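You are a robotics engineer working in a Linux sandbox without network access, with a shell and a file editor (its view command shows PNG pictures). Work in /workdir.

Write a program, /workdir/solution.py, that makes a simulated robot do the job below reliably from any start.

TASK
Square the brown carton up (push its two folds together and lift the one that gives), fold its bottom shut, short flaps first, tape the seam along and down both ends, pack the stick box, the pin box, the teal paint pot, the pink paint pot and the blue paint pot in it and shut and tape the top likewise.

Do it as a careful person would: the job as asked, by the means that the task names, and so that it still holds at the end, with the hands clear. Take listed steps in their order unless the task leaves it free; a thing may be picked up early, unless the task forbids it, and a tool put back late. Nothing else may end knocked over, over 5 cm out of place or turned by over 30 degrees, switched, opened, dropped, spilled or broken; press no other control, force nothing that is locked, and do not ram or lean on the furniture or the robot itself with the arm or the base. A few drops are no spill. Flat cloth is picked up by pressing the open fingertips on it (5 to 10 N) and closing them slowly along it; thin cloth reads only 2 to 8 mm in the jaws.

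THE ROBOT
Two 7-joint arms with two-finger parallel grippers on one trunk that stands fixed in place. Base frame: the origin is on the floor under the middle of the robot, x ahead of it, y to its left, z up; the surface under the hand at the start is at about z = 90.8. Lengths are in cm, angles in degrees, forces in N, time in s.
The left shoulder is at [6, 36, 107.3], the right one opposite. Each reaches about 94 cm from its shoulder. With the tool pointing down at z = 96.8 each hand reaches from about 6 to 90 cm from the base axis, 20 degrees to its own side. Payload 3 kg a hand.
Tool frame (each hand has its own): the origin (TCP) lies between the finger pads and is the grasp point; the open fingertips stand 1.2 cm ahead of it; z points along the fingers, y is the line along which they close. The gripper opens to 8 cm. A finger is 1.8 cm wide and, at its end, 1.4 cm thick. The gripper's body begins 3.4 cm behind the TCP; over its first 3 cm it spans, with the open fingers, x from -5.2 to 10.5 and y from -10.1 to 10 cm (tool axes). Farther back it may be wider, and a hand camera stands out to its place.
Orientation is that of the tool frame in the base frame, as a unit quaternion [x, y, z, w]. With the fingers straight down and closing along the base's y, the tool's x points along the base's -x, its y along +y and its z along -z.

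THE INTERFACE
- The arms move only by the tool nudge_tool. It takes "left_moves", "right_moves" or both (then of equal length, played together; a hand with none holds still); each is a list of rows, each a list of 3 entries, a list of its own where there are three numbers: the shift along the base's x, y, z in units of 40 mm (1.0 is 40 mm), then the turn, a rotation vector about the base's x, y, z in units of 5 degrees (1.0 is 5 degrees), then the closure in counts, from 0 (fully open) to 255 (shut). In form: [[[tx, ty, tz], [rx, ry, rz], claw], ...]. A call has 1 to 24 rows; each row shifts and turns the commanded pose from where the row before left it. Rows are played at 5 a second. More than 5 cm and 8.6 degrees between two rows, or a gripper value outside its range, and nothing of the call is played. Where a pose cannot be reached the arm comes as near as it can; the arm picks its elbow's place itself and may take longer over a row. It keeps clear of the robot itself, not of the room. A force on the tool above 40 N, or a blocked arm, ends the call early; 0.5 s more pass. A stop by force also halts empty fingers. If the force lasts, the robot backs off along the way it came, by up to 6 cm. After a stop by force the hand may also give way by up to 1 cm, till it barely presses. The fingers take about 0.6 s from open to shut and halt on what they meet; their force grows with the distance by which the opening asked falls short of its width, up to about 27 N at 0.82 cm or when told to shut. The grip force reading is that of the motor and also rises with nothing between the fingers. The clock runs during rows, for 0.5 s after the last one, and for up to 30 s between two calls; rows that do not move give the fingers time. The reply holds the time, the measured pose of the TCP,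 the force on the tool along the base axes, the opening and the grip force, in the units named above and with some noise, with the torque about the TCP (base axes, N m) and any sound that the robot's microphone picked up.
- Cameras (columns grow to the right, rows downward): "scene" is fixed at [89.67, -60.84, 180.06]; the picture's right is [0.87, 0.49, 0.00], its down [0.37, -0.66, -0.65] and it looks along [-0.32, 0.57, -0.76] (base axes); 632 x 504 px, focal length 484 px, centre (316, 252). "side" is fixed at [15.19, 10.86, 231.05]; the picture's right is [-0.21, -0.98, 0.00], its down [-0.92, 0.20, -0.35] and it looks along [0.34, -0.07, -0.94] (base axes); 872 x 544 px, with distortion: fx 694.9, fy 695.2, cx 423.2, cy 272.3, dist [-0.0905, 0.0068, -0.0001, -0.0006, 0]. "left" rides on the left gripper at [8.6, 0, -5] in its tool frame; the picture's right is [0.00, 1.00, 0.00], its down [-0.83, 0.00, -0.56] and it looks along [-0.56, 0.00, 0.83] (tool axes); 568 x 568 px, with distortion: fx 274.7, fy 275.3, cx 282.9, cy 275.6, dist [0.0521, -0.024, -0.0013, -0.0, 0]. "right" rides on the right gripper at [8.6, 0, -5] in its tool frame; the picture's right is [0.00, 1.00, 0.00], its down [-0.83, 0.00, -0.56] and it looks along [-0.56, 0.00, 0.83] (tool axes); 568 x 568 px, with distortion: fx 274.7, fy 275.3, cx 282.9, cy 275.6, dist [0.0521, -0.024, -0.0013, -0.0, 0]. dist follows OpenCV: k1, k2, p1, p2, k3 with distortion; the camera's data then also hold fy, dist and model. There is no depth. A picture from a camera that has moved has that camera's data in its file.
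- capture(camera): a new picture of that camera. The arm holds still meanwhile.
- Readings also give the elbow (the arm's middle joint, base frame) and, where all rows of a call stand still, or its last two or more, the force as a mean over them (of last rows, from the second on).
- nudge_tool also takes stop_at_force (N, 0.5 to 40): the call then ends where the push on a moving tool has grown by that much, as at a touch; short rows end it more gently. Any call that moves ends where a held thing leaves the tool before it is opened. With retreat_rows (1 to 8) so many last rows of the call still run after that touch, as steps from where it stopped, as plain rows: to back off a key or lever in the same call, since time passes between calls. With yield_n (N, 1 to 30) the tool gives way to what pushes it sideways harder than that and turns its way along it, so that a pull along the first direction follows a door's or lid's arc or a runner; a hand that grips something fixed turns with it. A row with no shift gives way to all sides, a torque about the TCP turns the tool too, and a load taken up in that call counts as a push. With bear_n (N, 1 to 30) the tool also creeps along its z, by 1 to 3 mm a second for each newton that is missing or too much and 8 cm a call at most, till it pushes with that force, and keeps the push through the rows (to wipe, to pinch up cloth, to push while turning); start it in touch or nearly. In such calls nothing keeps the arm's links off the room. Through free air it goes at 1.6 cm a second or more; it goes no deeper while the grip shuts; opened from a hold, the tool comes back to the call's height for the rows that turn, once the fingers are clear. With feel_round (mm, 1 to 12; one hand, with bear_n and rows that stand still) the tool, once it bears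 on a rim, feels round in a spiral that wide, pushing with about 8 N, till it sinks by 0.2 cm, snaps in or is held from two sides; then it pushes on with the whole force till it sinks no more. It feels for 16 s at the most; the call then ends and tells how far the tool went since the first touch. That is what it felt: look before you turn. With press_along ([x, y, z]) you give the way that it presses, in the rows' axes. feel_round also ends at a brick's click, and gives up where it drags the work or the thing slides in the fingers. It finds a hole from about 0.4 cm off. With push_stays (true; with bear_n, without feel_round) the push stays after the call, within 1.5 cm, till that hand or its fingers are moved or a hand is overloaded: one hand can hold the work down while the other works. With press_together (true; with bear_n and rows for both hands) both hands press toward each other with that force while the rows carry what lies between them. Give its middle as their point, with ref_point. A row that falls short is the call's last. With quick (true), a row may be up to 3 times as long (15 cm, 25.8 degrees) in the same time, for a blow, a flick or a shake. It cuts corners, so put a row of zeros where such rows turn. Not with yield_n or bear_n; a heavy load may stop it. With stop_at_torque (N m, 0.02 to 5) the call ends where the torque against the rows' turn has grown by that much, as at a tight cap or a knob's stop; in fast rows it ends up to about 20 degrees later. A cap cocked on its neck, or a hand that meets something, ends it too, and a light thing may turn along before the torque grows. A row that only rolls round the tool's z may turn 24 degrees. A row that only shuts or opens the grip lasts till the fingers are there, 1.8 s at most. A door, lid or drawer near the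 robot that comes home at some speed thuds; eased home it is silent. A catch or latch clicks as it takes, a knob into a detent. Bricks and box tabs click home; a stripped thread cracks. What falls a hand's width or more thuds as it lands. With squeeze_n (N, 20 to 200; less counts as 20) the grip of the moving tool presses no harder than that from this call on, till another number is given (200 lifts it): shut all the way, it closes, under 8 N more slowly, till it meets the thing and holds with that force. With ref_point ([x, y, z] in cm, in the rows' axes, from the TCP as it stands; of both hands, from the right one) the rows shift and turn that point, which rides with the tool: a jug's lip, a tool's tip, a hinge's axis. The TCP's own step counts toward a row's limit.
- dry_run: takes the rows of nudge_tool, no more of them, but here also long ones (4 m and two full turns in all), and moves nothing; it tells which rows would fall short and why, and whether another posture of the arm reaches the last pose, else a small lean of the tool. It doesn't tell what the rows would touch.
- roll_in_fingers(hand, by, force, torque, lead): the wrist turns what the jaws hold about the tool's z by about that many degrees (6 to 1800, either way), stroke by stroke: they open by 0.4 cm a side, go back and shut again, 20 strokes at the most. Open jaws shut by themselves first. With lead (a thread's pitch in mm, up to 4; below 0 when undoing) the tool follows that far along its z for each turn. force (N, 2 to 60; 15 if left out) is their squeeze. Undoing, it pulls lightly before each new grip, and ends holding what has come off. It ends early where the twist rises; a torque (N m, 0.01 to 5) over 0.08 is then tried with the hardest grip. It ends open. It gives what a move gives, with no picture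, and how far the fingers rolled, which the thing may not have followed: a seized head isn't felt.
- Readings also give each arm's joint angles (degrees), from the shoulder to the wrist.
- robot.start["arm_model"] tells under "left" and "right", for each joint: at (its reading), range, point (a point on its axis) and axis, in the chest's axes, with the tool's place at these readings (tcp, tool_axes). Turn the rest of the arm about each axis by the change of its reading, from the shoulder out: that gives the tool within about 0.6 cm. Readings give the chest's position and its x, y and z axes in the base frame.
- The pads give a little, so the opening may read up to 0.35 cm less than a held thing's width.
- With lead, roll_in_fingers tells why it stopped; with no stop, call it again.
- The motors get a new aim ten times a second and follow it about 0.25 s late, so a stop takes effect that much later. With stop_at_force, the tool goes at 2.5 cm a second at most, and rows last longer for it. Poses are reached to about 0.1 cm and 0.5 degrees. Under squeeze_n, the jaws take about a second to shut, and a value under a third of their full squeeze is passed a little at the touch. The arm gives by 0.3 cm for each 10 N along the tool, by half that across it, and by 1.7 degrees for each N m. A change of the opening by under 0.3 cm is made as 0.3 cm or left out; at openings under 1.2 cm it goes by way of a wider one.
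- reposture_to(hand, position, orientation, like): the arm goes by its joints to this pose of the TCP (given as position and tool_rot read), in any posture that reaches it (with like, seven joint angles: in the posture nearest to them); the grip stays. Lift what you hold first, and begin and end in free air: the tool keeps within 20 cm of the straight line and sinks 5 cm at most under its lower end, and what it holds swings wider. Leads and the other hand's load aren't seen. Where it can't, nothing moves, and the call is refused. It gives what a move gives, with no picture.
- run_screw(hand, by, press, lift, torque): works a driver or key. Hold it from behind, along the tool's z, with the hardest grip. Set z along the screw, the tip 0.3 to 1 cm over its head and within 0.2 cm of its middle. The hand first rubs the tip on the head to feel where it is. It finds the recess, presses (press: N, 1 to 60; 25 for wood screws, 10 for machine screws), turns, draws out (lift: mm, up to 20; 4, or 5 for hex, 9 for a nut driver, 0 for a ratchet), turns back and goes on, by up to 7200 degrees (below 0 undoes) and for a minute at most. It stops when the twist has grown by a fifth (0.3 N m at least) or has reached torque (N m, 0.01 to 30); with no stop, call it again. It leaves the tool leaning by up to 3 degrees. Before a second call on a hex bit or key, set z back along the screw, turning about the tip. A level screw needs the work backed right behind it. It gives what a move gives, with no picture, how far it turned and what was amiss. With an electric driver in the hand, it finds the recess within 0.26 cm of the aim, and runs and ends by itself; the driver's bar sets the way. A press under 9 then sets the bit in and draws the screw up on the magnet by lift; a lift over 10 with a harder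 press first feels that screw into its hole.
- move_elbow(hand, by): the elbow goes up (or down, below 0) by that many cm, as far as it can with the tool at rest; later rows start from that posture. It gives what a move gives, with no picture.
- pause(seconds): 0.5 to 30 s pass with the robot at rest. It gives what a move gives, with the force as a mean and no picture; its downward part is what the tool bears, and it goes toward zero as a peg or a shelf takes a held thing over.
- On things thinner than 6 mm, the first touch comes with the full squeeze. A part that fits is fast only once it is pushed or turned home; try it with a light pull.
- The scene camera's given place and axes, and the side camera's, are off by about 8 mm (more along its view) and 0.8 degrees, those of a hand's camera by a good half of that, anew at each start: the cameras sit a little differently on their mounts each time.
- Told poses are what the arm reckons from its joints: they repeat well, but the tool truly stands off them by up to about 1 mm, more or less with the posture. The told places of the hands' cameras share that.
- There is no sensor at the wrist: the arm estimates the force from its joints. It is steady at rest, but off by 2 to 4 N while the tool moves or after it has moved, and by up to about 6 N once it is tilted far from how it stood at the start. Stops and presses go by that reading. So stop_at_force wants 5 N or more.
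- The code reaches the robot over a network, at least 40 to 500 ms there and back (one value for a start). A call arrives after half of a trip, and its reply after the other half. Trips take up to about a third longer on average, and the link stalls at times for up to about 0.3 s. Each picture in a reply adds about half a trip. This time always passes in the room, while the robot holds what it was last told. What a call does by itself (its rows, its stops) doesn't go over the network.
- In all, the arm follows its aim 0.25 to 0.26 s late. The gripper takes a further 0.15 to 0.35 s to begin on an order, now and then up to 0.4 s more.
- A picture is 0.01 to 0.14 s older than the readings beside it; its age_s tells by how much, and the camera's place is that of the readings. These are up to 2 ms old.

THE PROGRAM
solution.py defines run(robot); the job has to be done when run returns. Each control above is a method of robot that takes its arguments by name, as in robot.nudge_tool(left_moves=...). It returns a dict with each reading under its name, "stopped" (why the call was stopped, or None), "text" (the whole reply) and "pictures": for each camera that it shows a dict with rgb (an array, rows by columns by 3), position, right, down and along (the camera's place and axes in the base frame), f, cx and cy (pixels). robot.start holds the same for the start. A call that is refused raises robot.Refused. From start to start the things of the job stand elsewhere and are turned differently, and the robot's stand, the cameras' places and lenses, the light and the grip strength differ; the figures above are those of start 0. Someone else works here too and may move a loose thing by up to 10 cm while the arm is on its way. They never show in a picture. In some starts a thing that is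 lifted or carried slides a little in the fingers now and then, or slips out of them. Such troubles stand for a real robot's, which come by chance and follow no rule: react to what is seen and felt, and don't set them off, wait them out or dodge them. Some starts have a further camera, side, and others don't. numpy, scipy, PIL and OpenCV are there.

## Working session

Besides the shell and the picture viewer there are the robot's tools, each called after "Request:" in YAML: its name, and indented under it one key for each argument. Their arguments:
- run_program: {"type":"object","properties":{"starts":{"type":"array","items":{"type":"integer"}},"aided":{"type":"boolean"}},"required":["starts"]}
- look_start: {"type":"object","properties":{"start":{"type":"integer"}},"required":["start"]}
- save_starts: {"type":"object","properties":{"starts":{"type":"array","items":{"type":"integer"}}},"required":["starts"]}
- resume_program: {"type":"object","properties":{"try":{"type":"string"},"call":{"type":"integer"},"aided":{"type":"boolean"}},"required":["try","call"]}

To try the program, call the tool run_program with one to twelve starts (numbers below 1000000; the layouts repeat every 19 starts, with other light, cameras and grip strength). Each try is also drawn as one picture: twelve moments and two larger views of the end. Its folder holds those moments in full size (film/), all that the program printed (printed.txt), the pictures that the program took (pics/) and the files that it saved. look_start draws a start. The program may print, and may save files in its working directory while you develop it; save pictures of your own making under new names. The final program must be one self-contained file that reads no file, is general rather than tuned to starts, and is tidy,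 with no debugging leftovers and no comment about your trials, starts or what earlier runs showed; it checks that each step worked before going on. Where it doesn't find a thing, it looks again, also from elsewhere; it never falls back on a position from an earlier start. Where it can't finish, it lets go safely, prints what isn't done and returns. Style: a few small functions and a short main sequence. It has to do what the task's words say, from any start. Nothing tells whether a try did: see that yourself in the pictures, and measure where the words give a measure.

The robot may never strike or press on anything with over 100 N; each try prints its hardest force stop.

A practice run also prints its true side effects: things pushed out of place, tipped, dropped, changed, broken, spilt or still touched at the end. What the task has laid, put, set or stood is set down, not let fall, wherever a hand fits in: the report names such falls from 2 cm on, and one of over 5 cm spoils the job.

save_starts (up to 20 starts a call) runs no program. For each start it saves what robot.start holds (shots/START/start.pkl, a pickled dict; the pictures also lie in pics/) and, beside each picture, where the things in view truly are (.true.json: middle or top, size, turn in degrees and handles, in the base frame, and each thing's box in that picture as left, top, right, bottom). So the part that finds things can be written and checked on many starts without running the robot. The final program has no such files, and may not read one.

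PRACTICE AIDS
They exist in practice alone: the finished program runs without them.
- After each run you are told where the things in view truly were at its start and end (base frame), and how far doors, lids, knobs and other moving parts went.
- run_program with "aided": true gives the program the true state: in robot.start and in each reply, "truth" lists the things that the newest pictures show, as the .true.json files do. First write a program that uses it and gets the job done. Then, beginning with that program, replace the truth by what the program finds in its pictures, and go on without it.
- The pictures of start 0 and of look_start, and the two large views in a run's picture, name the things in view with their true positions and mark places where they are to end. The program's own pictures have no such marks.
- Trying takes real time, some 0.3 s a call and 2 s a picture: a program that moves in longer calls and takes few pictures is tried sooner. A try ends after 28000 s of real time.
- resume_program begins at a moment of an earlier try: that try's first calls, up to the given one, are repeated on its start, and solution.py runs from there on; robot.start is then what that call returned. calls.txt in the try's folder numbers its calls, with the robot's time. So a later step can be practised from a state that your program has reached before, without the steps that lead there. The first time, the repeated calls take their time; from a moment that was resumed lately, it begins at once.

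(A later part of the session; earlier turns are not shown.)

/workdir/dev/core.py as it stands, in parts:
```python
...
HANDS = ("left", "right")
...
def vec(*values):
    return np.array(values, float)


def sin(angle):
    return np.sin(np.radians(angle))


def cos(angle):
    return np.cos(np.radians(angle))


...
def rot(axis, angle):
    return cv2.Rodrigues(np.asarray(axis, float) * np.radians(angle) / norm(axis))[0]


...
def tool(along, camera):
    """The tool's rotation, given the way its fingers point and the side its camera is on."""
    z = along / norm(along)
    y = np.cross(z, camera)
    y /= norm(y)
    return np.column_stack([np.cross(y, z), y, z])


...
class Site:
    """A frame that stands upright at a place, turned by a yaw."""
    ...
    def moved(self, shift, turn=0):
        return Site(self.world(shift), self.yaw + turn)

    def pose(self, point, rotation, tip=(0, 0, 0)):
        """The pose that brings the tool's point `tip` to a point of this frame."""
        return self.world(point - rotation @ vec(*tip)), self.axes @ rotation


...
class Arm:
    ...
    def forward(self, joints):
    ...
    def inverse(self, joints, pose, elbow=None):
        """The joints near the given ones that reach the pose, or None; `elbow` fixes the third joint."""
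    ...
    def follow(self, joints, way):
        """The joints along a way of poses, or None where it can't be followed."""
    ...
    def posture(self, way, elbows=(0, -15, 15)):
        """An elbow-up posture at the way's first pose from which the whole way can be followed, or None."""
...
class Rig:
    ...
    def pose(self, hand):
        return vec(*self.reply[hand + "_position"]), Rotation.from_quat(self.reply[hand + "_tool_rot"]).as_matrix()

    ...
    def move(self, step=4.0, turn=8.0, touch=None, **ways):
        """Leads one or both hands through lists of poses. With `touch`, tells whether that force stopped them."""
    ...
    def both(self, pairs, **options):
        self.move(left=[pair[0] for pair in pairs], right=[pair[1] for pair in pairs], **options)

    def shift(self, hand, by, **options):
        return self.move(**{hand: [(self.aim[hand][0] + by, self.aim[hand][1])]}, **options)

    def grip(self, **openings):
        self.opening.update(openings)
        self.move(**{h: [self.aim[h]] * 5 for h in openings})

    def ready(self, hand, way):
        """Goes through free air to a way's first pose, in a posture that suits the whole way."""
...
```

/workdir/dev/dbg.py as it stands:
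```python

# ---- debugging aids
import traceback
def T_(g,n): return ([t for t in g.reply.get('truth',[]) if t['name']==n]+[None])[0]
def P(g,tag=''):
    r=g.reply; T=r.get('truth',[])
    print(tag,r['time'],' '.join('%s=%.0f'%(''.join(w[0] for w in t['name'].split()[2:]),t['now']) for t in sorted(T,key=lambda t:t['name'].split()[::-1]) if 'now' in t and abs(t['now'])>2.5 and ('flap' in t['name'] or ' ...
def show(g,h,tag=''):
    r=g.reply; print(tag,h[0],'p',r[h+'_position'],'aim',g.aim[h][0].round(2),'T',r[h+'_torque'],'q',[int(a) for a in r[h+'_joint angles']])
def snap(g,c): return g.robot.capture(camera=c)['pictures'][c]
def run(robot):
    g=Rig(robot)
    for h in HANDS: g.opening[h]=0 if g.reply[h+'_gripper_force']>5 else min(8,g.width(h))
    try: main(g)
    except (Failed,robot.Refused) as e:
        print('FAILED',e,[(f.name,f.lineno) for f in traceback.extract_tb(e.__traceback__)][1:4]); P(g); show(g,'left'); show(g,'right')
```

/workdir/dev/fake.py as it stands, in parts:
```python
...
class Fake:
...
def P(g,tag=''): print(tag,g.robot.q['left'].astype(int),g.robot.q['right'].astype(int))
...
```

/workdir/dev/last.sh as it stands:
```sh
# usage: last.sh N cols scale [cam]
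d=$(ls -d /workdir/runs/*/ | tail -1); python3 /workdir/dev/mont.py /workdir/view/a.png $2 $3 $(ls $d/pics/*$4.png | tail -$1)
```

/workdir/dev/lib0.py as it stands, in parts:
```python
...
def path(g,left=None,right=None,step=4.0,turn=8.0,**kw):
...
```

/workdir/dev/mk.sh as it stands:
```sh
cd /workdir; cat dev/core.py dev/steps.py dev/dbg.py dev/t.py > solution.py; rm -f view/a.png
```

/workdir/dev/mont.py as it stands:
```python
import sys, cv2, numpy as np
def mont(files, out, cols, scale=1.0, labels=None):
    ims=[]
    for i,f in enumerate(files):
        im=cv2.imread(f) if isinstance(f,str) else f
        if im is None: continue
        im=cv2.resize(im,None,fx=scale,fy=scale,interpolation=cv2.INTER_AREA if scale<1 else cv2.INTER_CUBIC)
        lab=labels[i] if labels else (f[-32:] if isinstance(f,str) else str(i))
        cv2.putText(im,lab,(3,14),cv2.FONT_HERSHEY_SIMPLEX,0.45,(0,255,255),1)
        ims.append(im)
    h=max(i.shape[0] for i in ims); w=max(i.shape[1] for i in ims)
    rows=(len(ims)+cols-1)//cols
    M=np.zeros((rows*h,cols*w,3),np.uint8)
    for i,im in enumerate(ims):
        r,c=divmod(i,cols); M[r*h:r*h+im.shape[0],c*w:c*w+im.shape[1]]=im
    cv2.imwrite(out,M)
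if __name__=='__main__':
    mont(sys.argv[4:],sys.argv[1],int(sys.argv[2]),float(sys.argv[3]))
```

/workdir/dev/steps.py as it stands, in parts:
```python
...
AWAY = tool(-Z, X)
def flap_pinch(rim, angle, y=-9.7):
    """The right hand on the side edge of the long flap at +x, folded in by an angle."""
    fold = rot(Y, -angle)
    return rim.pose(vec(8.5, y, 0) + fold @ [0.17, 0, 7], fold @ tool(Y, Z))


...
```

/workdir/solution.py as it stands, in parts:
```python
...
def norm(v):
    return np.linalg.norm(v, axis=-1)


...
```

```bash
cd /workdir; cat >> dev/fake.py <<'E'
def why(h,way,every=1,elbows=(0,)):
    a=Fake().arm[h]; seen=[]
    for e in elbows:
      for f in (0,-100,100):
        for w in (-45,-150,60):
            q=a.inverse(S.vec(20,10,e,100,f,70,w),way[0],e)
            if q is None or any(abs(q-s).max()<5 for s in seen): continue
            seen.append(q); print('seed',e,f,w,q.astype(int))
            for i in range(1,len(way)):
                t=a.follow(q,way[i-1:i+1])
                if t is None: print('   fails at',i,q.astype(int)); break
                q=t[-1]
                if i%every==0 or i==len(way)-1: P_=a.forward(q)[2]; print('  ',i,q.astype(int),'elbow',P_[3].astype(int),'wrist',P_[5].astype(int))
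E
cat > /tmp/a.py <<'E'
import sys; sys.path.insert(0,'/workdir/dev')
from fake import *; from solution import *
rim=Site([67.1,-2.35,92+18.6],1.6); goal=Site([69,0,110.6],-100)
sites = [Site(rim.at + (goal.at - rim.at) * k, rim.yaw + (goal.yaw - rim.yaw) * k) for k in np.linspace(0, 1, 6)]
why('right',[flap_pinch(rim.moved(6 * Z), 0, -20), flap_pinch(rim, 0)] + [flap_pinch(site, 61) for site in sites])
E
python3 /tmp/a.py
```

```text
seed 0 0 -45 [-6 32  0 75 87 97 72]
   1 [ 0 33  2 80 89 87 66] elbow [ 30 -35 129] wrist [ 68 -32 121]
   2 [ 0 23  3 98 89 87 -3] elbow [ 26 -35 132] wrist [ 63 -32 118]
   3 [  3   8   4 119 106  68 -12] elbow [ 18 -34 137] wrist [ 53 -29 119]
   4 [  8  -1   8 130 133  49 -26] elbow [ 13 -33 139] wrist [ 46 -23 121]
   fails at 5 [  8  -1   8 130 133  49 -26]
```

```bash
cd /workdir; cat > /tmp/a.py <<'E'
import sys; sys.path.insert(0,'/workdir/dev')
from fake import *; from solution import *
f=Fake(); L=f.arm['left']; Rr=f.arm['right']
s=lambda q: None if q is None else q.astype(int)
for c in ((62,-10),(62,10),(70,-10),(70,10)):
 for z in (110.6,102):
  for yaw in (-100,-108):
    rim=Site([*c,z],yaw)
    ln=lambda x,z: rim.pose(vec(x, 0, z), rot(Y, -30) @ AWAY, tip=(-0.9, 0, 1.2))
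    print(c,z,yaw,s(L.posture([ln(1,0),ln(1,14)])),s(Rr.posture([flap_pinch(rim,0,-17),flap_pinch(rim,0),flap_pinch(rim,61),flap_pinch(rim,61,-17)],(0,15,30,45))))
E
python3 /tmp/a.py
```

```text
(62, -10) 110.6 -100 [ 34  24   0  82  30  63 102] [  46  -38    0  161 -109   62  -51]
(62, -10) 110.6 -108 [33 27  0 77 31 69 95] [ 56 -29   0 155 -99  77 -52]
(62, -10) 102 -100 [35 28  0 89 34 54 96] [  48  -26    0  164 -114   69  -37]
(62, -10) 102 -108 [34 30  0 85 33 59 90] [  56  -18    0  158 -101   80  -39]
(62, 10) 110.6 -100 [ 18   8   0 103  32  66  85] [ 66  -5   0 133 -98  79 -52]
(62, 10) 110.6 -108 [ 17  10   0 100  31  72  78] [ 70   1   0 123 -91  88 -54]
(62, 10) 102 -100 [ 19  12   0 110  35  57  79] [ 66   2   0 135 -99  81 -41]
(62, 10) 102 -108 [ 18  14   0 107  34  62  73] [ 70   9   0 125 -91  88 -44]
(70, -10) 110.6 -100 None [  36  -25    0  150 -119   55  -45]
(70, -10) 110.6 -108 None [  44  -19    0  146 -107   68  -49]
(70, -10) 102 -100 [30 43  0 64 31 64 98] [  38  -15    0  154 -124   64  -32]
(70, -10) 102 -108 None [  45   -9    0  149 -110   73  -37]
(70, 10) 110.6 -100 [15 22  0 83 31 73 86] [  56    0    0  125 -103   71  -51]
(70, 10) 110.6 -108 [15 25  0 78 30 79 80] [ 61   7   0 117 -96  81 -54]
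(70, 10) 102 -100 [16 25  0 90 33 63 80] [  57    8    0  127 -106   74  -41]
(70, 10) 102 -108 [15 28  0 86 32 69 75] [ 61  14   0 119 -97  82 -45]
```

```bash
cd /workdir; cat > dev/steps.py <<'E'

# ---------------------------------------------------------------- folding

AWAY = tool(-Z, X)


def turn_carton(rig, rim, goal):
    """Takes the two long flaps by their top edges and slides the carton to a new place and yaw."""
    def pinches(site, back=0):
        left, right = rot(X, -30) @ tool(-Z, Y), rot(X, -15) @ tool(-Z, -Y)
        return site.pose(vec(8.67, 8, 7), left, tip=(0, 0, back)), site.pose(vec(-8.67, -1, 7), right, tip=(0, 0, back))
    way = [pinches(Site(rim.at + (goal.at - rim.at) * k, rim.yaw + (goal.yaw - rim.yaw) * k)) for k in np.linspace(0, 1, 17)]
    for i, hand in enumerate(HANDS):
        rig.ready(hand, [pair[i] for pair in [pinches(rim, 8)] + way])
    rig.opening.update(left=7, right=7)
    rig.both(way[:1], step=1.5)
    rig.grip(left=0, right=0)
    P(rig,'pinched')
    rig.both(way[1:])
    P(rig,'turned')
    rig.grip(left=5, right=5)
    rig.both([pinches(goal, 5)], step=1.5)


def fold_long_flaps(rig, rim):
    """Folds the long flaps over the short ones; the left hand ends holding both down."""
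    def pinch(angle, y=-9.7):
        fold = rot(Y, -angle)
        return rim.pose(vec(8.5, y, 0) + fold @ [0.17, 0, 7], fold @ tool(Y, Z))

    def holding(x, z):
        return rim.pose(vec(x, 0, z), rot(Y, -30) @ AWAY, tip=(-0.9, 0, 1.2))

    def pushing(x, z, edge=0.9):
        return rim.pose(vec(x, -1, z), rot(Y, -30) @ AWAY, tip=(edge, 0, 1.2))

    def on_flap(angle, radius):
        return -8.5 + radius * sin(angle) - 0.35 * cos(angle), radius * cos(angle) + 0.35 * sin(angle)

    def astride(x, z):
        return rim.pose(vec(x, -0.5, z), tool(-Z, -Y), tip=(0, 4, 1.2))

    rig.ready("right", [pinch(0, -19), pinch(0), pinch(61), pinch(61, -17)])
    rig.ready("left", [holding(0, 12), holding(1, 0)])
    rig.opening.update(left=8, right=5)
    rig.both([(holding(1, 4), pinch(0, -15))], step=2)
    rig.both([(holding(1, -0.5), pinch(0))], step=0.8)
    rig.grip(right=0)
    P(rig,'held')
    rig.move(right=[pinch(a) for a in range(5, 46, 5)], turn=3)
    P(rig,45)
    rig.move(left=[holding(0, 8), holding(-2, 11)], step=1.2)
    rig.move(right=[pinch(a) for a in (50, 55, 61)], turn=3)
    P(rig,61)
    rig.move(left=[pushing(-11, 11), pushing(-10.5, 6.5)])
    for As in ((0,10,20),(30,40),(50,60),(70,80,88)):
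        rig.move(left=[pushing(*on_flap(a, np.interp(a,[50,70],[6.5,5])), np.interp(a, [50, 70], [0.9, -0.9])) for a in As], step=0.7)
        P(rig,As[-1])
    rig.move(left=[pushing(*on_flap(50, 6.5)), pushing(-8, 8), pushing(-8, 12)], step=1.5)
    P(rig,'up')
    rig.move(left=[astride(-9, 12), astride(-7, 5.5)])
    rig.move(left=[astride(*on_flap(a, 5)) for a in (35, 48, 61)], step=0.7)
    P(rig,'astride')
    rig.grip(right=1.25)
    rig.move(right=[pinch(61, -17)], step=1.5)
    P(rig,'out')
    rig.move(left=[astride(-4, 1.2)], step=0.7)
    rig.move(left=[astride(-4, 0.0)], step=0.3)
    P(rig,'down')
E
cat > dev/t.py <<'E'
def main(g):
    rim=Site([67.1,-2.35,92+18.6],1.6); goal=Site([68.5,-3,110.6],80)
    turn_carton(g,rim,goal); show(g,'left'); show(g,'right')
    g.shift('right',vec(-12,-8,3))
    fold_long_flaps(g,goal.moved([0,0,0],-180)); show(g,'left'); show(g,'right'); snap(g,'left'); snap(g,'right')
E
sh dev/mk.sh; time python3 dev/fake.py
```

```text
   repo left [ 12  35   0  46  28  89 -73]
   repo right [ 37  23   0  58 -12 106 -56]
pinched [ 16  33   0  60  28  77 -75] [ 36  16   0  80 -12  91 -55]
turned [ 33  -1  -4 115 -15  39  28] [  23   11    0   92   -9   64 -143]
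 l p [ 59.67   7.36 121.93] aim [ 59.67   7.36 121.93] T [0.0, 0.0, 0.0] q [33, -7, -3, 114, -14, 44, 28]
 r p [ 66.7  -11.49 122.43] aim [ 66.7  -11.49 122.43] T [0.0, 0.0, 0.0] q [23, 9, 0, 87, -8, 70, -143]
   repo right [  50  -20    0  147 -109   66  -49]
   repo left [ 24  33   0  51  29  87 105]
held [26 29  0 74 30 69 96] [  45  -10   -6  137 -118   58  -45]
45 [26 29  0 74 30 69 96] [  46   -2   -3  131 -115   61  -90]
61 [ 23  30   0  56  29  85 102] [  46    0   -3  129 -115   63 -104]
20 [19 23 -1 76 31 77 92] [  46    0   -3  129 -115   63 -104]
40 [21 23 -1 76 30 75 93] [  46    0   -3  129 -115   63 -104]
60 [22 24  0 78 30 73 93] [  46    0   -3  129 -115   63 -104]
88 [23 25  0 80 31 70 93] [  46    0   -3  129 -115   63 -104]
up [18 24 -1 66 30 86 95] [  46    0   -3  129 -115   63 -104]
FAILED the arm was stopped: left out of reach [('main', 292), ('fold_long_flaps', 263), ('move', 178)]
 [ 19  42   1  32  18 106  67] [  46    0   -3  129 -115   63 -104]
 l p [ 69.01   4.21 123.49] aim [ 69.01   4.21 123.49] T [0.0, 0.0, 0.0] q [19, 42, 1, 32, 18, 106, 67]
 r p [ 58.52  -3.74 114.14] aim [ 58.52  -3.74 114.14] T [0.0, 0.0, 0.0] q [46, 0, -3, 129, -115, 63, -104]
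real	0m1.000s
user	0m0.834s
sys	0m0.131s
```

```bash
cd /workdir; python3 - <<'E'
s=open('dev/steps.py').read()
s=s.replace("return rim.pose(vec(x, -0.5, z), tool(-Z, -Y), tip=(0, 4, 1.2))","return rim.pose(vec(x, -0.5, z), rot(X, 10) @ tool(-Z, -Y), tip=(0, 4, 1.2))")
s=s.replace("pushing(-8, 8), pushing(-8, 12)]","pushing(-8, 8), pushing(-8, 10)]").replace("astride(-9, 12)","astride(-9, 9)")
open('dev/steps.py','w').write(s)
E
sh dev/mk.sh; python3 dev/fake.py | tail -6
```

```text
up [18 23 -2 70 30 83 93] [  46    0   -3  129 -115   63 -104]
astride [30 27  3 72 -5 71 24] [  46    0   -3  129 -115   63 -104]
out [30 27  3 72 -5 71 24] [  50   -6    1  137 -109   69 -106]
down [30 27  3 76 -6 67 25] [  50   -6    1  137 -109   69 -106]
 l p [ 67.8   -2.88 111.78] aim [ 67.8   -2.88 111.78] T [0.0, 0.0, 0.0] q [30, 27, 3, 76, -6, 67, 25]
 r p [ 51.33  -2.47 114.14] aim [ 51.33  -2.47 114.14] T [0.0, 0.0, 0.0] q [50, -6, 1, 137, -109, 69, -106]
```

Request:
resume_program:
  try: "022_start6"
  call: 64
  aided: true

```text
start 6: the program ran to its end; ended at 179 s after 30 calls; force stops 0; side effects: kit carton back bottom is still touched; kit carton front bottom is still touched; picture: runs/035_start6/film.png
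truly, at the start (base frame, cm): brown carton middle [71.6, -4.2, 92.2], turned -90.0 degrees; stick box middle [86.7, 21.0, 93.4], turned 1.0 degrees; brown carton inside top [67.1, -4.2, 100.8], turned -90.0 degrees; pin box middle [69.1, 33.3, 93.8], turned -5.0 degrees; teal paint pot middle [91.1, 13.1, 94.0], turned -58.0 degrees; pink paint pot middle [90.3, 0.0, 94.0], turned -87.0 degrees; blue paint pot middle [55.0, -49.4, 94.0], turned 129.0 degrees; brown carton right bottom flap middle [62.6, -24.7, 92.5], turned to -0.0 degrees (shut 90.0, open 0.0); brown carton back bottom flap middle [62.2, -21.2, 93.2], turned to 0.0 degrees (shut 90.0, open 0.0); brown carton right wall middle [71.6, -24.8, 92.5], turned to 2.0 degrees (shut 90.0, open 0.0); brown carton back wall middle [71.6, -21.2, 93.2], turned to 178.0 degrees (shut 90.0, open 0.0); brown carton right top flap middle [80.6, -24.7, 92.5], turned to -0.0 degrees (shut 90.0, open 0.0); brown carton back top flap middle [80.9, -21.2, 93.2], turned to 0.0 degrees (shut 90.0, open 0.0); blue tape gun middle [76.9, -47.7, 94.9], turned 8.0 degrees; brown carton front bottom flap middle [62.2, -4.2, 92.2], turned to 0.0 degrees (shut 90.0, open 0.0); brown carton left bottom flap middle [62.6, -0.7, 92.9], turned to 0.0 degrees (shut 90.0, open 0.0)
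truly, at the end (base frame, cm): brown carton middle [67.3, -11.8, 105.6], turned -11.0 degrees; stick box middle [86.7, 21.0, 93.4], turned 1.0 degrees; brown carton inside top [69.0, -3.3, 110.1], turned -11.0 degrees; teal paint pot middle [91.1, 13.1, 94.0], turned -58.0 degrees; pink paint pot middle [90.3, 0.0, 94.0], turned -87.0 degrees; blue paint pot middle [55.0, -49.4, 94.0], turned 129.0 degrees; brown carton front bottom flap middle [68.1, -7.6, 111.1], turned to 84.3 degrees (shut 90.0, open 0.0); brown carton back bottom flap middle [70.3, 0.9, 111.1], turned to 84.8 degrees (shut 90.0, open 0.0); brown carton left bottom flap middle [61.5, -1.9, 110.4], turned to 89.6 degrees (shut 90.0, open 0.0); brown carton right bottom flap middle [76.9, -4.7, 110.4], turned to 89.6 degrees (shut 90.0, open 0.0); brown carton left wall middle [57.2, -1.0, 105.6], turned to 88.3 degrees (shut 90.0, open 0.0); brown carton back wall middle [71.1, 5.1, 105.6], turned to 91.7 degrees (shut 90.0, open 0.0); brown carton right wall middle [81.2, -5.7, 105.6], turned to 88.3 degrees (shut 90.0, open 0.0); brown carton front top flap middle [67.3, -11.6, 96.3], turned to 2.2 degrees (shut 90.0, open 0.0); brown carton left top flap middle [57.2, -1.0, 96.7], turned to 0.0 degrees (shut 90.0, open 0.0); brown carton back top flap middle [71.1, 5.1, 96.3], turned to 0.7 degrees (shut 90.0, open 0.0)
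truly, parts that move: brown carton right bottom flap turns from 90 (shut) to 0 (open) degrees: -0 at the start, -0 to 92.3 on the way, 89.6 at the end; brown carton back bottom flap turns from 90 (shut) to 0 (open) degrees: 0 at the start, -0.4 to 84.8 on the way, 84.8 at the end; brown carton right wall turns from 90 (shut) to 0 (open) degrees: 2 at the start, 2 to 88.8 on the way, 88.3 at the end; brown carton back wall turns from 90 (shut) to 0 (open) degrees: 178 at the start, 91.2 to 178 on the way, 91.7 at the end; brown carton right top flap turns from 90 (shut) to 0 (open) degrees: -0 at the start, -0 to -0 on the way, -0 at the end; brown carton back top flap turns from 90 (shut) to 0 (open) degrees: 0 at the start, 0 to 1.8 on the way, 0.7 at the end; brown carton front bottom flap turns from 90 (shut) to 0 (open) degrees: 0 at the start, -0.4 to 84.3 on the way, 84.3 at the end; brown carton left bottom flap turns from 90 (shut) to 0 (open) degrees: 0 at the start, 0 to 92.6 on the way, 89.6 at the end
pinched 119.8 lbf=69 rbf=67 rw=89 (58.4, -2.4, 105.6, -88.0, 90) [0.3, 1.4, 0.6] [1.2, 0.3, -1.3] 0.35 0.35 
turned 123.9 lbf=69 rbf=67 rw=89 (66.8, -11.5, 105.7, -10.0, 90) [0.2, 0.6, -0.8] [-0.5, -1.2, -1.9] 0.35 0.35 
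 l p [59.64, 7.35, 121.88] aim [ 59.67   7.36 121.93] T [-0.16, -0.18, -0.39] q [31, -7, -1, 115, -14, 44, 27]
 r p [66.72, -11.42, 122.41] aim [ 66.7  -11.49 122.43] T [-0.15, -0.11, -0.07] q [25, 9, 0, 87, -8, 70, -143]
held 144.0 lbf=92 rbf=92 rw=88 (67.4, -11.5, 105.6, -10.0, 90) [-0.4, -2.5, 2.4] [0.9, -0.4, -1.2] 8.0 0.32 
45 148.3 fbf=44 lbf=92 rbf=92 rw=88 (67.4, -11.4, 105.6, -10.0, 90) [0.1, 1.3, 2.4] [0.1, -3.4, 1.0] 7.98 0.35 
61 153.4 fbf=60 lbf=89 rbf=87 rw=88 (67.5, -11.4, 105.6, -10.0, 90) [0.6, -0.2, -0.4] [0.6, -2.9, 2.1] 8.0 0.35 
20 157.4 bbf=16 fbf=60 lbf=89 rbf=87 rw=88 (67.4, -11.8, 105.6, -11.0, 90) [2.0, 6.1, 2.0] [-0.7, -7.4, 0.0] 8.0 0.32 
40 159.0 bbf=37 fbf=61 lbf=89 rbf=88 rw=89 (67.4, -11.9, 105.6, -11.0, 90) [1.7, 7.4, 2.8] [0.5, -8.1, -0.2] 8.0 0.32 
60 160.6 bbf=57 fbf=61 lbf=89 rbf=89 rw=89 (67.4, -11.9, 105.6, -11.0, 90) [1.7, 6.2, 3.9] [0.8, -8.0, -0.3] 8.0 0.32 
88 162.4 bbf=83 fbf=61 lbf=89 rbf=90 rw=88 (67.3, -11.9, 105.7, -11.0, 90) [1.4, 3.3, 6.1] [0.5, -8.0, 0.1] 8.0 0.32 
up 165.0 bbf=40 fbf=60 lbf=89 rbf=88 rw=88 (67.4, -11.6, 105.7, -11.0, 90) [1.3, -0.9, 0.0] [1.2, -3.2, 1.6] 8.0 0.32 
astride 170.9 bbf=58 fbf=61 lbf=89 rbf=89 rw=88 (67.3, -11.7, 105.6, -11.0, 90) [0.7, 3.0, 7.3] [1.6, -3.6, -0.5] 8.0 0.35 
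out 174.9 bbf=58 fbf=61 lbf=89 rbf=89 rw=88 (67.3, -11.8, 105.6, -11.0, 90) [2.4, 0.8, 6.5] [2.3, -4.3, -0.9] 8.0 1.24 
down 178.0 bbf=84 fbf=84 lbf=90 rbf=90 rw=88 (67.3, -11.8, 105.6, -11.0, 90) [-0.9, -0.8, 13.1] [2.3, -3.8, -0.5] 7.89 1.24 
 l p [67.69, -3.14, 112.69] aim [ 67.8   -2.88 111.78] T [0.12, 0.1, 0.05] q [29, 27, 5, 75, -6, 68, 26]
 r p [51.37, -2.46, 114.17] aim [ 51.33  -2.47 114.14] T [-0.42, -0.12, 0.12] q [48, -6, 3, 137, -109, 69, -106]
```

```bash
cd /workdir; tail -4 runs/035_start6/calls.txt
cat > dev/t.py <<'E'
def main(g):
    print({k:v for k,v in g.reply.items() if not k.startswith(('left_','right_','chest')) and k not in('text','time','truth','pictures','arm_model')})
    g.aim['left']=(vec(67.8,-2.88,111.78),g.aim['left'][1])
    g.shift('right',vec(-6,-8,0)); P(g,'away'); show(g,'left')
    g.shift('left',vec(0,0,-.2)); P(g,'more'); show(g,'left')
    print({k:v for k,v in g.reply.items() if not k.startswith(('left_','right_','chest')) and k not in('text','time','truth','pictures','arm_model')})
    snap(g,'left')
E
sh dev/mk.sh
```

```text
91 176.4 s nudge_tool
92 178.0 s nudge_tool
93 178.3 s capture
94 178.7 s capture
```

Request:
resume_program:
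  try: "035_start6"
  call: 92
  aided: true

```text
start 6: the program ran to its end; ended at 181 s after 3 calls; force stops 0; side effects: kit carton back bottom is still touched; kit carton front bottom is still touched; picture: runs/036_start6/film.png
truly, at the start (base frame, cm): brown carton middle [71.6, -4.2, 92.2], turned -90.0 degrees; stick box middle [86.7, 21.0, 93.4], turned 1.0 degrees; brown carton inside top [67.1, -4.2, 100.8], turned -90.0 degrees; pin box middle [69.1, 33.3, 93.8], turned -5.0 degrees; teal paint pot middle [91.1, 13.1, 94.0], turned -58.0 degrees; pink paint pot middle [90.3, 0.0, 94.0], turned -87.0 degrees; blue paint pot middle [55.0, -49.4, 94.0], turned 129.0 degrees; brown carton right bottom flap middle [62.6, -24.7, 92.5], turned to -0.0 degrees (shut 90.0, open 0.0); brown carton back bottom flap middle [62.2, -21.2, 93.2], turned to 0.0 degrees (shut 90.0, open 0.0); brown carton right wall middle [71.6, -24.8, 92.5], turned to 2.0 degrees (shut 90.0, open 0.0); brown carton back wall middle [71.6, -21.2, 93.2], turned to 178.0 degrees (shut 90.0, open 0.0); brown carton right top flap middle [80.6, -24.7, 92.5], turned to -0.0 degrees (shut 90.0, open 0.0); brown carton back top flap middle [80.9, -21.2, 93.2], turned to 0.0 degrees (shut 90.0, open 0.0); blue tape gun middle [76.9, -47.7, 94.9], turned 8.0 degrees; brown carton front bottom flap middle [62.2, -4.2, 92.2], turned to 0.0 degrees (shut 90.0, open 0.0); brown carton left bottom flap middle [62.6, -0.7, 92.9], turned to 0.0 degrees (shut 90.0, open 0.0)
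truly, at the end (base frame, cm): brown carton middle [67.3, -11.8, 105.6], turned -11.0 degrees; stick box middle [86.7, 21.0, 93.4], turned 1.0 degrees; brown carton inside top [69.0, -3.3, 110.1], turned -11.0 degrees; teal paint pot middle [91.1, 13.1, 94.0], turned -58.0 degrees; pink paint pot middle [90.3, 0.0, 94.0], turned -87.0 degrees; blue paint pot middle [55.0, -49.4, 94.0], turned 129.0 degrees; brown carton front bottom flap middle [68.1, -7.5, 111.0], turned to 86.7 degrees (shut 90.0, open 0.0); brown carton back bottom flap middle [70.3, 0.9, 110.9], turned to 87.0 degrees (shut 90.0, open 0.0); brown carton left bottom flap middle [61.5, -1.9, 110.3], turned to 89.6 degrees (shut 90.0, open 0.0); brown carton right bottom flap middle [76.9, -4.7, 110.3], turned to 89.6 degrees (shut 90.0, open 0.0); brown carton back wall middle [71.1, 5.2, 105.6], turned to 91.7 degrees (shut 90.0, open 0.0); brown carton left wall middle [57.3, -0.9, 105.6], turned to 88.3 degrees (shut 90.0, open 0.0); brown carton right wall middle [81.2, -5.6, 105.6], turned to 88.3 degrees (shut 90.0, open 0.0); brown carton front top flap middle [67.3, -11.6, 96.3], turned to 2.0 degrees (shut 90.0, open 0.0); brown carton back top flap middle [71.1, 5.1, 96.3], turned to 0.9 degrees (shut 90.0, open 0.0); brown carton left top flap middle [57.3, -0.9, 96.7], turned to 0.0 degrees (shut 90.0, open 0.0)
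truly, parts that move: brown carton right bottom flap turns from 90 (shut) to 0 (open) degrees: -0 at the start, -0 to 92.3 on the way, 89.6 at the end; brown carton back bottom flap turns from 90 (shut) to 0 (open) degrees: 0 at the start, -0.4 to 87 on the way, 87 at the end; brown carton right wall turns from 90 (shut) to 0 (open) degrees: 2 at the start, 2 to 88.8 on the way, 88.3 at the end; brown carton back wall turns from 90 (shut) to 0 (open) degrees: 178 at the start, 91.2 to 178 on the way, 91.7 at the end; brown carton right top flap turns from 90 (shut) to 0 (open) degrees: -0 at the start, -0 to -0 on the way, -0 at the end; brown carton back top flap turns from 90 (shut) to 0 (open) degrees: 0 at the start, 0 to 1.8 on the way, 0.9 at the end; brown carton front bottom flap turns from 90 (shut) to 0 (open) degrees: 0 at the start, -0.4 to 86.7 on the way, 86.7 at the end; brown carton left bottom flap turns from 90 (shut) to 0 (open) degrees: 0 at the start, 0 to 92.6 on the way, 89.6 at the end
{'stopped': None, "left joints allow a turn about the tool's z of": [250.0, -100.0]}
away 179.4 bbf=86 fbf=85 lbf=90 rbf=90 rw=88 (67.3, -11.8, 105.6, -11.0, 90) [0.0, -0.4, 12.3] [1.7, -3.2, -1.5] 7.91 1.24 
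 l p [67.69, -3.15, 112.56] aim [ 67.8   -2.88 111.78] T [0.21, -0.02, -0.08] q [29, 27, 5, 75, -6, 68, 26]
more 180.5 bbf=87 fbf=86 lbf=90 rbf=90 rw=88 (67.3, -11.8, 105.6, -11.0, 90) [-1.0, 0.6, 12.5] [1.6, -3.1, -1.9] 7.89 1.24 
 l p [67.7, -3.13, 112.46] aim [ 67.8   -2.88 111.58] T [0.09, 0.08, -0.17] q [29, 27, 5, 75, -7, 67, 26]
{'stopped': None, "left joints allow a turn about the tool's z of": [250.0, -100.0]}
```

```bash
cd /workdir; python3 - <<'E'
s=open('dev/steps.py').read()
s=s.replace("""    def astride(x, z):
        return rim.pose(vec(x, -0.5, z), rot(X, 10) @""","""    def astride(x, z, lean=10):
        return rim.pose(vec(x, -0.5, z), rot(X, lean) @""")
s=s.replace("""    rig.move(left=[astride(-4, 1.2)], step=0.7)
    rig.move(left=[astride(-4, 0.0)], step=0.3)
""","""    rig.shift("right", vec(-3, -16, 6))
    rig.move(left=[astride(-4, 1.7, 15), astride(-4, 1.4, 24)], step=0.7, turn=3)
    P(rig,'low')
    rig.move(left=[astride(-4, 0.2, 24)], step=0.3)
""")
s+='''

# ---------------------------------------------------------------- taping

GUN_LEAN = 17
GUN_HOLD = vec(4.4, 0, 0)
ROLLER = vec(23.4, -3.25, 0)
GUN_GRIP = rot(Y, -GUN_LEAN) @ tool(-Z, -X)


def roller_at(lid, y, z, tilt, x=0):
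    return lid.pose(vec(x, y, z), rot(X, tilt) @ rot(Y, 90) @ GUN_GRIP, tip=(ROLLER - GUN_HOLD) @ GUN_GRIP)


def tape(rig, lid, gun):
    at = lambda *a: roller_at(lid, *a)
    above = lambda z, x=0: gun.pose(GUN_HOLD + [x, 0, z], GUN_GRIP)
    hanging = above(36, -8)[0], at(0, 0, 20)[1]
    rig.ready("right", [above(14), above(0), above(14, -4), hanging, at(15.5, 3, 22)])
    rig.opening["right"] = 5.5
    rig.move(right=[above(6), above(0)], step=1.5)
    rig.grip(right=0)
    rig.move(right=[above(3), above(14, -4), hanging], step=2, turn=4)
    P(rig,'hanging'); G(rig)
    rig.move(right=[at(15.5, 3, 22, 14), at(15.5, 3, 22)], step=2, turn=4)
    P(rig,'over'); G(rig); snap(rig,'left'); snap(rig,'right')
    rig.move(right=[at(15.5, -5.5, 15)], step=1.5)
    rig.move(right=[at(12.7, -5.5, 15)], step=0.4)
    P(rig,'wall'); G(rig)
    rig.move(right=[at(12.7, -0.5, 20)], step=0.4)
    P(rig,'up'); G(rig)
    rig.move(right=[at(13, 0.6, 22), at(12.9, 1.7, 22), at(11.5, 1.7, 22)], step=0.4)
    P(rig,'edge'); G(rig)
    rig.move(right=[at(11.5, 0.9, 22)], step=0.3)
    P(rig,'top'); G(rig)
    rig.move(right=[at(6, 0.9, 8)], step=0.5)
    P(rig,'top6'); G(rig); snap(rig,'left')
    beside = lambda x, z: lid.pose(vec(x, -1, z), rot(Y, -58) @ AWAY, tip=(-0.9, 0, 1.2))
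    rig.shift("left", vec(-2, 3, 4), step=1)
    rig.move(left=[beside(-12, 7), beside(-6.5, 1.5)])
    rig.move(left=[beside(-6.5, -0.3)], step=0.3)
    P(rig,'beside')
    rig.move(right=[at(0, 0.8, 25), at(-8, 0.6, 48), at(-12, 0.6, 50)], step=0.6, turn=2)
    P(rig,'top-12'); G(rig)
    rig.move(right=[at(-13.4, 0.4, 50), at(-13.1, -0.8, 50)], step=0.4)
    P(rig,'edge'); G(rig)
    rig.move(right=[at(-13, -6, 50)], step=0.4)
    P(rig,'down'); G(rig)
    for a in (42,36,30):
        rig.move(right=[at(-13, -6, a)], turn=2)
        P(rig,a); G(rig)
    snap(rig,'left')
    rig.move(right=[at(-17, -6, 30)], step=1); P(rig,'off'); snap(rig,'scene')
    rig.move(right=[at(-25, 0, 20)], step=1.5); P(rig,'off'); snap(rig,'scene')
'''
open('dev/steps.py','w').write(s)
s=open('dev/dbg.py').read()
s=s.replace("r.get('heard') or '')","r.get('heard') or '',*[h[0]+str((g.pose(h)[0]-g.aim[h][0]).round(2).tolist()) for h in HANDS if norm(g.pose(h)[0]-g.aim[h][0])>.15])")
s+='''def G(g):
    t=T_(g,'blue tape gun'); p,R=g.pose('right')
    if t: print('      gun',(GUN_GRIP@R.T@(t['centre']-p)+GUN_HOLD-[9.33,1.72,0]).round(2))
'''
open('dev/dbg.py','w').write(s)
E
cat > dev/t.py <<'E'
def main(g,c=(68.5,-3)):
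    rim=Site([67.1,-2.35,92+18.6],1.6); goal=Site([*c,110.6],80)
    turn_carton(g,rim,goal)
    g.shift('right',vec(-12,-8,3))
    fold_long_flaps(g,goal.moved([0,0,0],-180)); snap(g,'left')
    tape(g,Site([c[0]+.65,c[1]-.35,110.95],-101),Site([67.9,-50.7,94.9],8))
E
sh dev/mk.sh; python3 dev/fake.py | tail -22; for c in "(70,-3)" "(70,10)" "(62,-10)" "(62,10)"; do sed -i "s/def main(g,c=(.*)):/def main(g,c=$c):/" solution.py; echo $c; python3 dev/fake.py | grep -B1 FAILED; done; sh dev/mk.sh
```

```text
up [18 23 -2 70 30 83 93] [  46    0   -3  129 -115   63 -104]
astride [30 27  3 72 -5 71 24] [  46    0   -3  129 -115   63 -104]
out [30 27  3 72 -5 71 24] [  50   -6    1  137 -109   69 -106]
low [ 32  18   1  91 -13  48  31] [  43  -36   -7  156 -117   56 -114]
down [ 32  19   1  92 -13  46  31] [  43  -36   -7  156 -117   56 -114]
   repo right [-13  13   0 102   8  48 -25]
hanging [ 32  19   1  92 -13  46  31] [-31  13  -4  85  71 105  55]
over [ 32  19   1  92 -13  46  31] [ 4 29 12 63 66 56 74]
wall [ 32  19   1  92 -13  46  31] [ 3 29 14 73 71 55 70]
up [ 32  19   1  92 -13  46  31] [ 3 24 14 74 70 54 69]
edge [ 32  19   1  92 -13  46  31] [ 3 20 14 77 71 53 68]
top [ 32  19   1  92 -13  46  31] [ 3 20 14 78 71 53 67]
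top6 [ 32  19   1  92 -13  46  31] [ 3 21 14 76 69 58 83]
beside [11 26  3 85 59 75 73] [ 3 21 14 76 69 58 83]
top-12 [11 26  3 85 59 75 73] [ 12 -28  24 136 112  35  19]
edge [11 26  3 85 59 75 73] [ 13 -29  25 138 115  34  16]
down [11 26  3 85 59 75 73] [ 12 -26  26 142 123  37   6]
42 [11 26  3 85 59 75 73] [ 12 -24  23 138 114  37  19]
36 [11 26  3 85 59 75 73] [ 12 -22  22 136 108  39  29]
30 [11 26  3 85 59 75 73] [ 11 -19  20 133 103  40  38]
off [11 26  3 85 59 75 73] [ 13 -25  22 137 105  39  39]
off [11 26  3 85 59 75 73] [ 16 -33  21 136  94  40  65]
(70,-3)
(70,10)
down [ 18  10   4 105  -9  40  18] [  57  -17   -5  140 -108   67 -114]
FAILED the right hand can't reach [ 82.   7. 133.] [('main', 352), ('tape', 292), ('ready', 195)]
(62,-10)
out [37 24  4 76 -7 70 33] [  49  -22    4  154 -107   69 -105]
FAILED the arm was stopped: right out of reach [('main', 351), ('fold_long_flaps', 269), ('shift', 185)]
(62,10)
```

Request:
resume_program:
  try: "022_start6"
  call: 64
  aided: true

```text
start 6: the program ran to its end; ended at 256 s after 62 calls; force stops 0; side effects: kit carton back bottom is still touched; kit gun is still touched; picture: runs/037_start6/film.png
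truly, at the start (base frame, cm): brown carton middle [71.6, -4.2, 92.2], turned -90.0 degrees; stick box middle [86.7, 21.0, 93.4], turned 1.0 degrees; brown carton inside top [67.1, -4.2, 100.8], turned -90.0 degrees; pin box middle [69.1, 33.3, 93.8], turned -5.0 degrees; teal paint pot middle [91.1, 13.1, 94.0], turned -58.0 degrees; pink paint pot middle [90.3, 0.0, 94.0], turned -87.0 degrees; blue paint pot middle [55.0, -49.4, 94.0], turned 129.0 degrees; brown carton right bottom flap middle [62.6, -24.7, 92.5], turned to -0.0 degrees (shut 90.0, open 0.0); brown carton back bottom flap middle [62.2, -21.2, 93.2], turned to 0.0 degrees (shut 90.0, open 0.0); brown carton right wall middle [71.6, -24.8, 92.5], turned to 2.0 degrees (shut 90.0, open 0.0); brown carton back wall middle [71.6, -21.2, 93.2], turned to 178.0 degrees (shut 90.0, open 0.0); brown carton right top flap middle [80.6, -24.7, 92.5], turned to -0.0 degrees (shut 90.0, open 0.0); brown carton back top flap middle [80.9, -21.2, 93.2], turned to 0.0 degrees (shut 90.0, open 0.0); blue tape gun middle [76.9, -47.7, 94.9], turned 8.0 degrees; brown carton front bottom flap middle [62.2, -4.2, 92.2], turned to 0.0 degrees (shut 90.0, open 0.0); brown carton left bottom flap middle [62.6, -0.7, 92.9], turned to 0.0 degrees (shut 90.0, open 0.0)
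truly, at the end (base frame, cm): brown carton middle [69.5, -12.0, 105.6], turned -8.0 degrees; stick box middle [86.7, 21.0, 93.4], turned 1.0 degrees; brown carton inside top [70.6, -3.4, 110.1], turned -8.0 degrees; pin box middle [69.1, 33.3, 93.8], turned -5.0 degrees; teal paint pot middle [91.1, 13.1, 94.0], turned -58.0 degrees; pink paint pot middle [90.3, 0.0, 94.0], turned -87.0 degrees; blue paint pot middle [55.0, -49.4, 94.0], turned 129.0 degrees; brown carton back bottom flap middle [71.7, 0.8, 110.7], turned to 90.1 degrees (shut 90.0, open 0.0); brown carton back wall middle [72.3, 5.1, 105.6], turned to 91.8 degrees (shut 90.0, open 0.0); blue tape gun middle [44.8, 1.8, 125.7], turned -3.0 degrees; brown carton left bottom flap middle [63.1, -2.6, 110.3], turned to 90.0 degrees (shut 90.0, open 0.0); brown carton front bottom flap middle [70.0, -7.8, 110.7], turned to 90.2 degrees (shut 90.0, open 0.0); brown carton right bottom flap middle [78.7, -4.4, 110.3], turned to 90.0 degrees (shut 90.0, open 0.0); brown carton left wall middle [58.8, -1.8, 105.6], turned to 88.2 degrees (shut 90.0, open 0.0); brown carton back top flap middle [72.3, 5.0, 96.3], turned to 0.9 degrees (shut 90.0, open 0.0); brown carton right wall middle [83.0, -5.1, 105.6], turned to 88.2 degrees (shut 90.0, open 0.0)
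truly, parts that move: brown carton right bottom flap turns from 90 (shut) to 0 (open) degrees: -0 at the start, -0 to 92.2 on the way, 90 at the end; brown carton back bottom flap turns from 90 (shut) to 0 (open) degrees: 0 at the start, -0.1 to 90.3 on the way, 90.1 at the end; brown carton right wall turns from 90 (shut) to 0 (open) degrees: 2 at the start, 2 to 88.8 on the way, 88.2 at the end; brown carton back wall turns from 90 (shut) to 0 (open) degrees: 178 at the start, 91.2 to 178 on the way, 91.8 at the end; brown carton right top flap turns from 90 (shut) to 0 (open) degrees: -0 at the start, -0 to -0 on the way, -0 at the end; brown carton back top flap turns from 90 (shut) to 0 (open) degrees: 0 at the start, -0.9 to 1.8 on the way, 0.9 at the end; brown carton front bottom flap turns from 90 (shut) to 0 (open) degrees: 0 at the start, 0 to 90.3 on the way, 90.2 at the end; brown carton left bottom flap turns from 90 (shut) to 0 (open) degrees: 0 at the start, 0 to 92.6 on the way, 90 at the end
.26, 0.69] r[0.31, -0.2, -0.19]
      gun [-0.03  0.13 -0.48]
up 213.6 bbf=87 fbf=86 lbf=90 rbf=90 rw=88 (67.4, -11.9, 105.6, -11.0, 90) [-3.5, 0.6, 10.1] [6.8, -3.9, -8.7] 7.96 2.23 rip l[-0.14, -0.25, 0.69] r[0.14, -0.21, -0.22]
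      gun [-0.03  0.15 -0.43]
edge 216.4 bbf=88 fbf=88 lbf=90 rbf=90 rw=88 (67.4, -11.9, 105.6, -11.0, 90) [-2.4, -0.8, 7.5] [2.5, -2.6, -4.5] 7.96 2.21  l[-0.13, -0.25, 0.55] r[0.01, -0.13, -0.12]
      gun [ 0.08  0.08 -0.47]
top 217.8 bbf=90 fbf=90 lbf=90 rbf=90 rw=88 (67.4, -11.8, 105.6, -11.0, 90) [-1.7, -0.1, 5.9] [2.3, -3.3, 3.5] 7.96 2.21 rip l[-0.12, -0.2, 0.41] r[0.0, -0.13, 0.27]
      gun [ 0.11  0.01 -0.39]
top6 218.9 bbf=90 fbf=90 lbf=90 rbf=90 rw=88 (67.4, -11.8, 105.6, -11.0, 90) [-1.8, -0.3, 6.0] [4.0, -3.4, 5.8] 7.98 2.21 rip l[-0.13, -0.21, 0.42] r[0.01, -0.13, 0.39]
      gun [ 0.01 -0.01 -0.37]
beside 227.6 bbf=90 fbf=90 lbf=90 rbf=90 rw=88 (67.4, -11.7, 105.6, -11.0, 90) [0.2, -0.2, 3.1] [3.5, -3.6, 5.6] 8.0 2.21  l[0.05, -0.04, 0.2] r[-0.03, -0.13, 0.39]
top-12 240.8 bbf=90 fbf=90 lbf=90 rbf=90 rw=88 (67.4, -11.7, 105.6, -11.0, 90) [0.0, 0.0, 5.1] [3.7, -3.0, -0.9] 8.0 2.25 rip l[0.06, -0.04, 0.2] r[0.24, -0.06, -0.11]
      gun [-0.12  0.24 -0.29]
edge 243.2 bbf=90 fbf=90 lbf=90 rbf=90 rw=88 (67.4, -11.7, 105.6, -11.0, 90) [0.2, 0.2, 5.1] [1.2, -1.7, -5.5] 8.0 2.23  l[0.07, -0.04, 0.2] r[0.2, -0.02, -0.22]
      gun [ 0.08 -0.04 -0.32]
down 246.8 bbf=90 fbf=90 lbf=90 rbf=90 rw=88 (67.5, -11.8, 105.6, -11.0, 90) [1.0, 0.1, 4.8] [-0.8, -2.4, -5.8] 8.0 2.23  l[0.06, -0.04, 0.2] r[0.21, 0.02, -0.17]
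      gun [ 0.09 -0.09 -0.39]
42 248.5 bbf=90 fbf=90 lbf=90 rbf=90 rw=88 (67.8, -11.9, 105.6, -10.0, 90) [1.0, 0.0, 4.0] [-1.4, -1.3, -5.6] 8.0 2.23 snap l[0.06, -0.04, 0.2] r[0.22, 0.04, -0.13]
      gun [ 0.02 -0.07 -0.34]
36 249.8 bbf=90 fbf=90 lbf=90 rbf=90 rw=88 (68.6, -12.0, 105.6, -9.0, 90) [1.0, -0.1, 5.8] [-1.5, -2.6, -6.4] 8.0 2.23  l[0.05, -0.04, 0.2] r[0.14, 0.05, -0.19]
      gun [ 0.11 -0.09 -0.32]
30 251.2 bbf=90 fbf=90 lbf=90 rbf=90 rw=88 (69.5, -12.0, 105.6, -8.0, 90) [0.9, -0.1, 5.3] [-1.5, -1.7, -5.3] 8.0 2.23  l[0.05, -0.02, 0.2] r[0.21, 0.02, -0.11]
      gun [ 0.05 -0.1  -0.32]
off 253.3 bbf=90 fbf=90 lbf=90 rbf=90 rw=88 (69.5, -12.0, 105.6, -8.0, 90) [1.4, 0.3, 4.9] [2.2, -3.0, -6.4] 8.0 2.23  l[0.06, -0.02, 0.2] r[0.24, -0.01, -0.12]
off 255.8 bbf=90 fbf=90 lbf=90 rbf=90 rw=88 (69.5, -12.0, 105.6, -8.0, 90) [1.5, 0.3, 5.7] [1.9, -3.1, -6.9] 8.0 2.21  l[0.06, -0.02, 0.2] r[0.18, 0.02, -0.06]
```

```bash
cd /workdir; d=$(ls -d runs/*/ | tail -1); head -14 $d/printed.txt; sh dev/last.sh 7 4 0.75
```

```text
pinched 119.5 lbf=69 rbf=67 rw=89 (58.4, -2.4, 105.6, -88.0, 90) [0.2, 0.5, 0.2] [0.6, 0.0, -1.8] 0.35 0.35 
turned 123.5 lbf=69 rbf=67 rw=89 (66.8, -11.5, 105.7, -10.0, 90) [-0.1, 0.4, 0.8] [-0.3, 0.4, -1.4] 0.35 0.35 
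held 143.4 lbf=92 rbf=92 rw=88 (67.5, -11.6, 105.6, -10.0, 90) [1.7, 0.3, 2.5] [-0.2, -3.0, 0.0] 7.98 0.35 
45 147.8 fbf=44 lbf=93 rbf=92 rw=88 (67.5, -11.5, 105.7, -10.0, 90) [2.5, 1.2, 2.0] [-0.9, -4.6, -0.2] 8.0 0.35 
61 153.1 fbf=60 lbf=89 rbf=87 rw=88 (67.5, -11.4, 105.7, -10.0, 90) [2.3, -0.4, -0.4] [-0.5, -1.9, 1.7] 8.0 0.35 
20 157.0 bbf=17 fbf=61 lbf=89 rbf=87 rw=88 (67.5, -11.8, 105.6, -11.0, 90) [1.7, 7.2, 2.3] [0.3, -6.0, -1.8] 8.0 0.32  l[0.14, 0.28, 0.01] r[0.11, -0.19, -0.02]
40 158.6 bbf=36 fbf=61 lbf=89 rbf=88 rw=89 (67.5, -11.9, 105.6, -11.0, 90) [1.5, 5.3, 3.4] [1.4, -6.2, -1.8] 8.0 0.32  l[0.07, 0.23, 0.16] r[0.18, -0.29, -0.03]
60 160.2 bbf=57 fbf=61 lbf=89 rbf=89 rw=89 (67.5, -11.9, 105.6, -11.0, 90) [1.5, 7.0, 3.1] [1.3, -6.5, -1.7] 8.0 0.32  l[0.07, 0.23, 0.14] r[0.18, -0.3, -0.03]
88 162.0 bbf=83 fbf=61 lbf=89 rbf=90 rw=88 (67.5, -11.9, 105.7, -11.0, 90) [0.6, 4.4, 6.8] [0.4, -5.9, -1.6] 8.0 0.32  l[0.1, 0.15, 0.32] r[0.11, -0.23, -0.01]
up 164.6 bbf=41 fbf=60 lbf=89 rbf=88 rw=88 (67.5, -11.6, 105.7, -11.0, 90) [1.6, -0.1, 0.0] [2.2, -3.2, -0.4] 8.0 0.32 
astride 170.5 bbf=57 fbf=61 lbf=89 rbf=89 rw=88 (67.4, -11.7, 105.6, -11.0, 90) [0.4, 3.4, 8.0] [-0.1, -3.9, -2.1] 8.0 0.35  l[0.05, -0.04, 0.5]
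out 174.3 bbf=58 fbf=61 lbf=89 rbf=89 rw=88 (67.4, -11.8, 105.6, -11.0, 90) [1.8, 1.2, 7.4] [1.1, -2.6, -2.4] 8.0 1.24  l[-0.0, -0.11, 0.47]
low 177.8 bbf=72 fbf=72 lbf=89 rbf=89 rw=88 (67.4, -11.8, 105.6, -11.0, 90) [2.3, 0.1, 11.7] [1.4, -2.9, -0.7] 7.98 1.24  l[-0.06, -0.2, 0.77]
down 179.4 bbf=84 fbf=83 lbf=90 rbf=90 rw=88 (67.4, -11.8, 105.6, -11.0, 90) [-0.2, 0.0, 13.2] [1.2, -2.9, -0.8] 7.91 1.24  l[-0.11, -0.23, 0.94]
```

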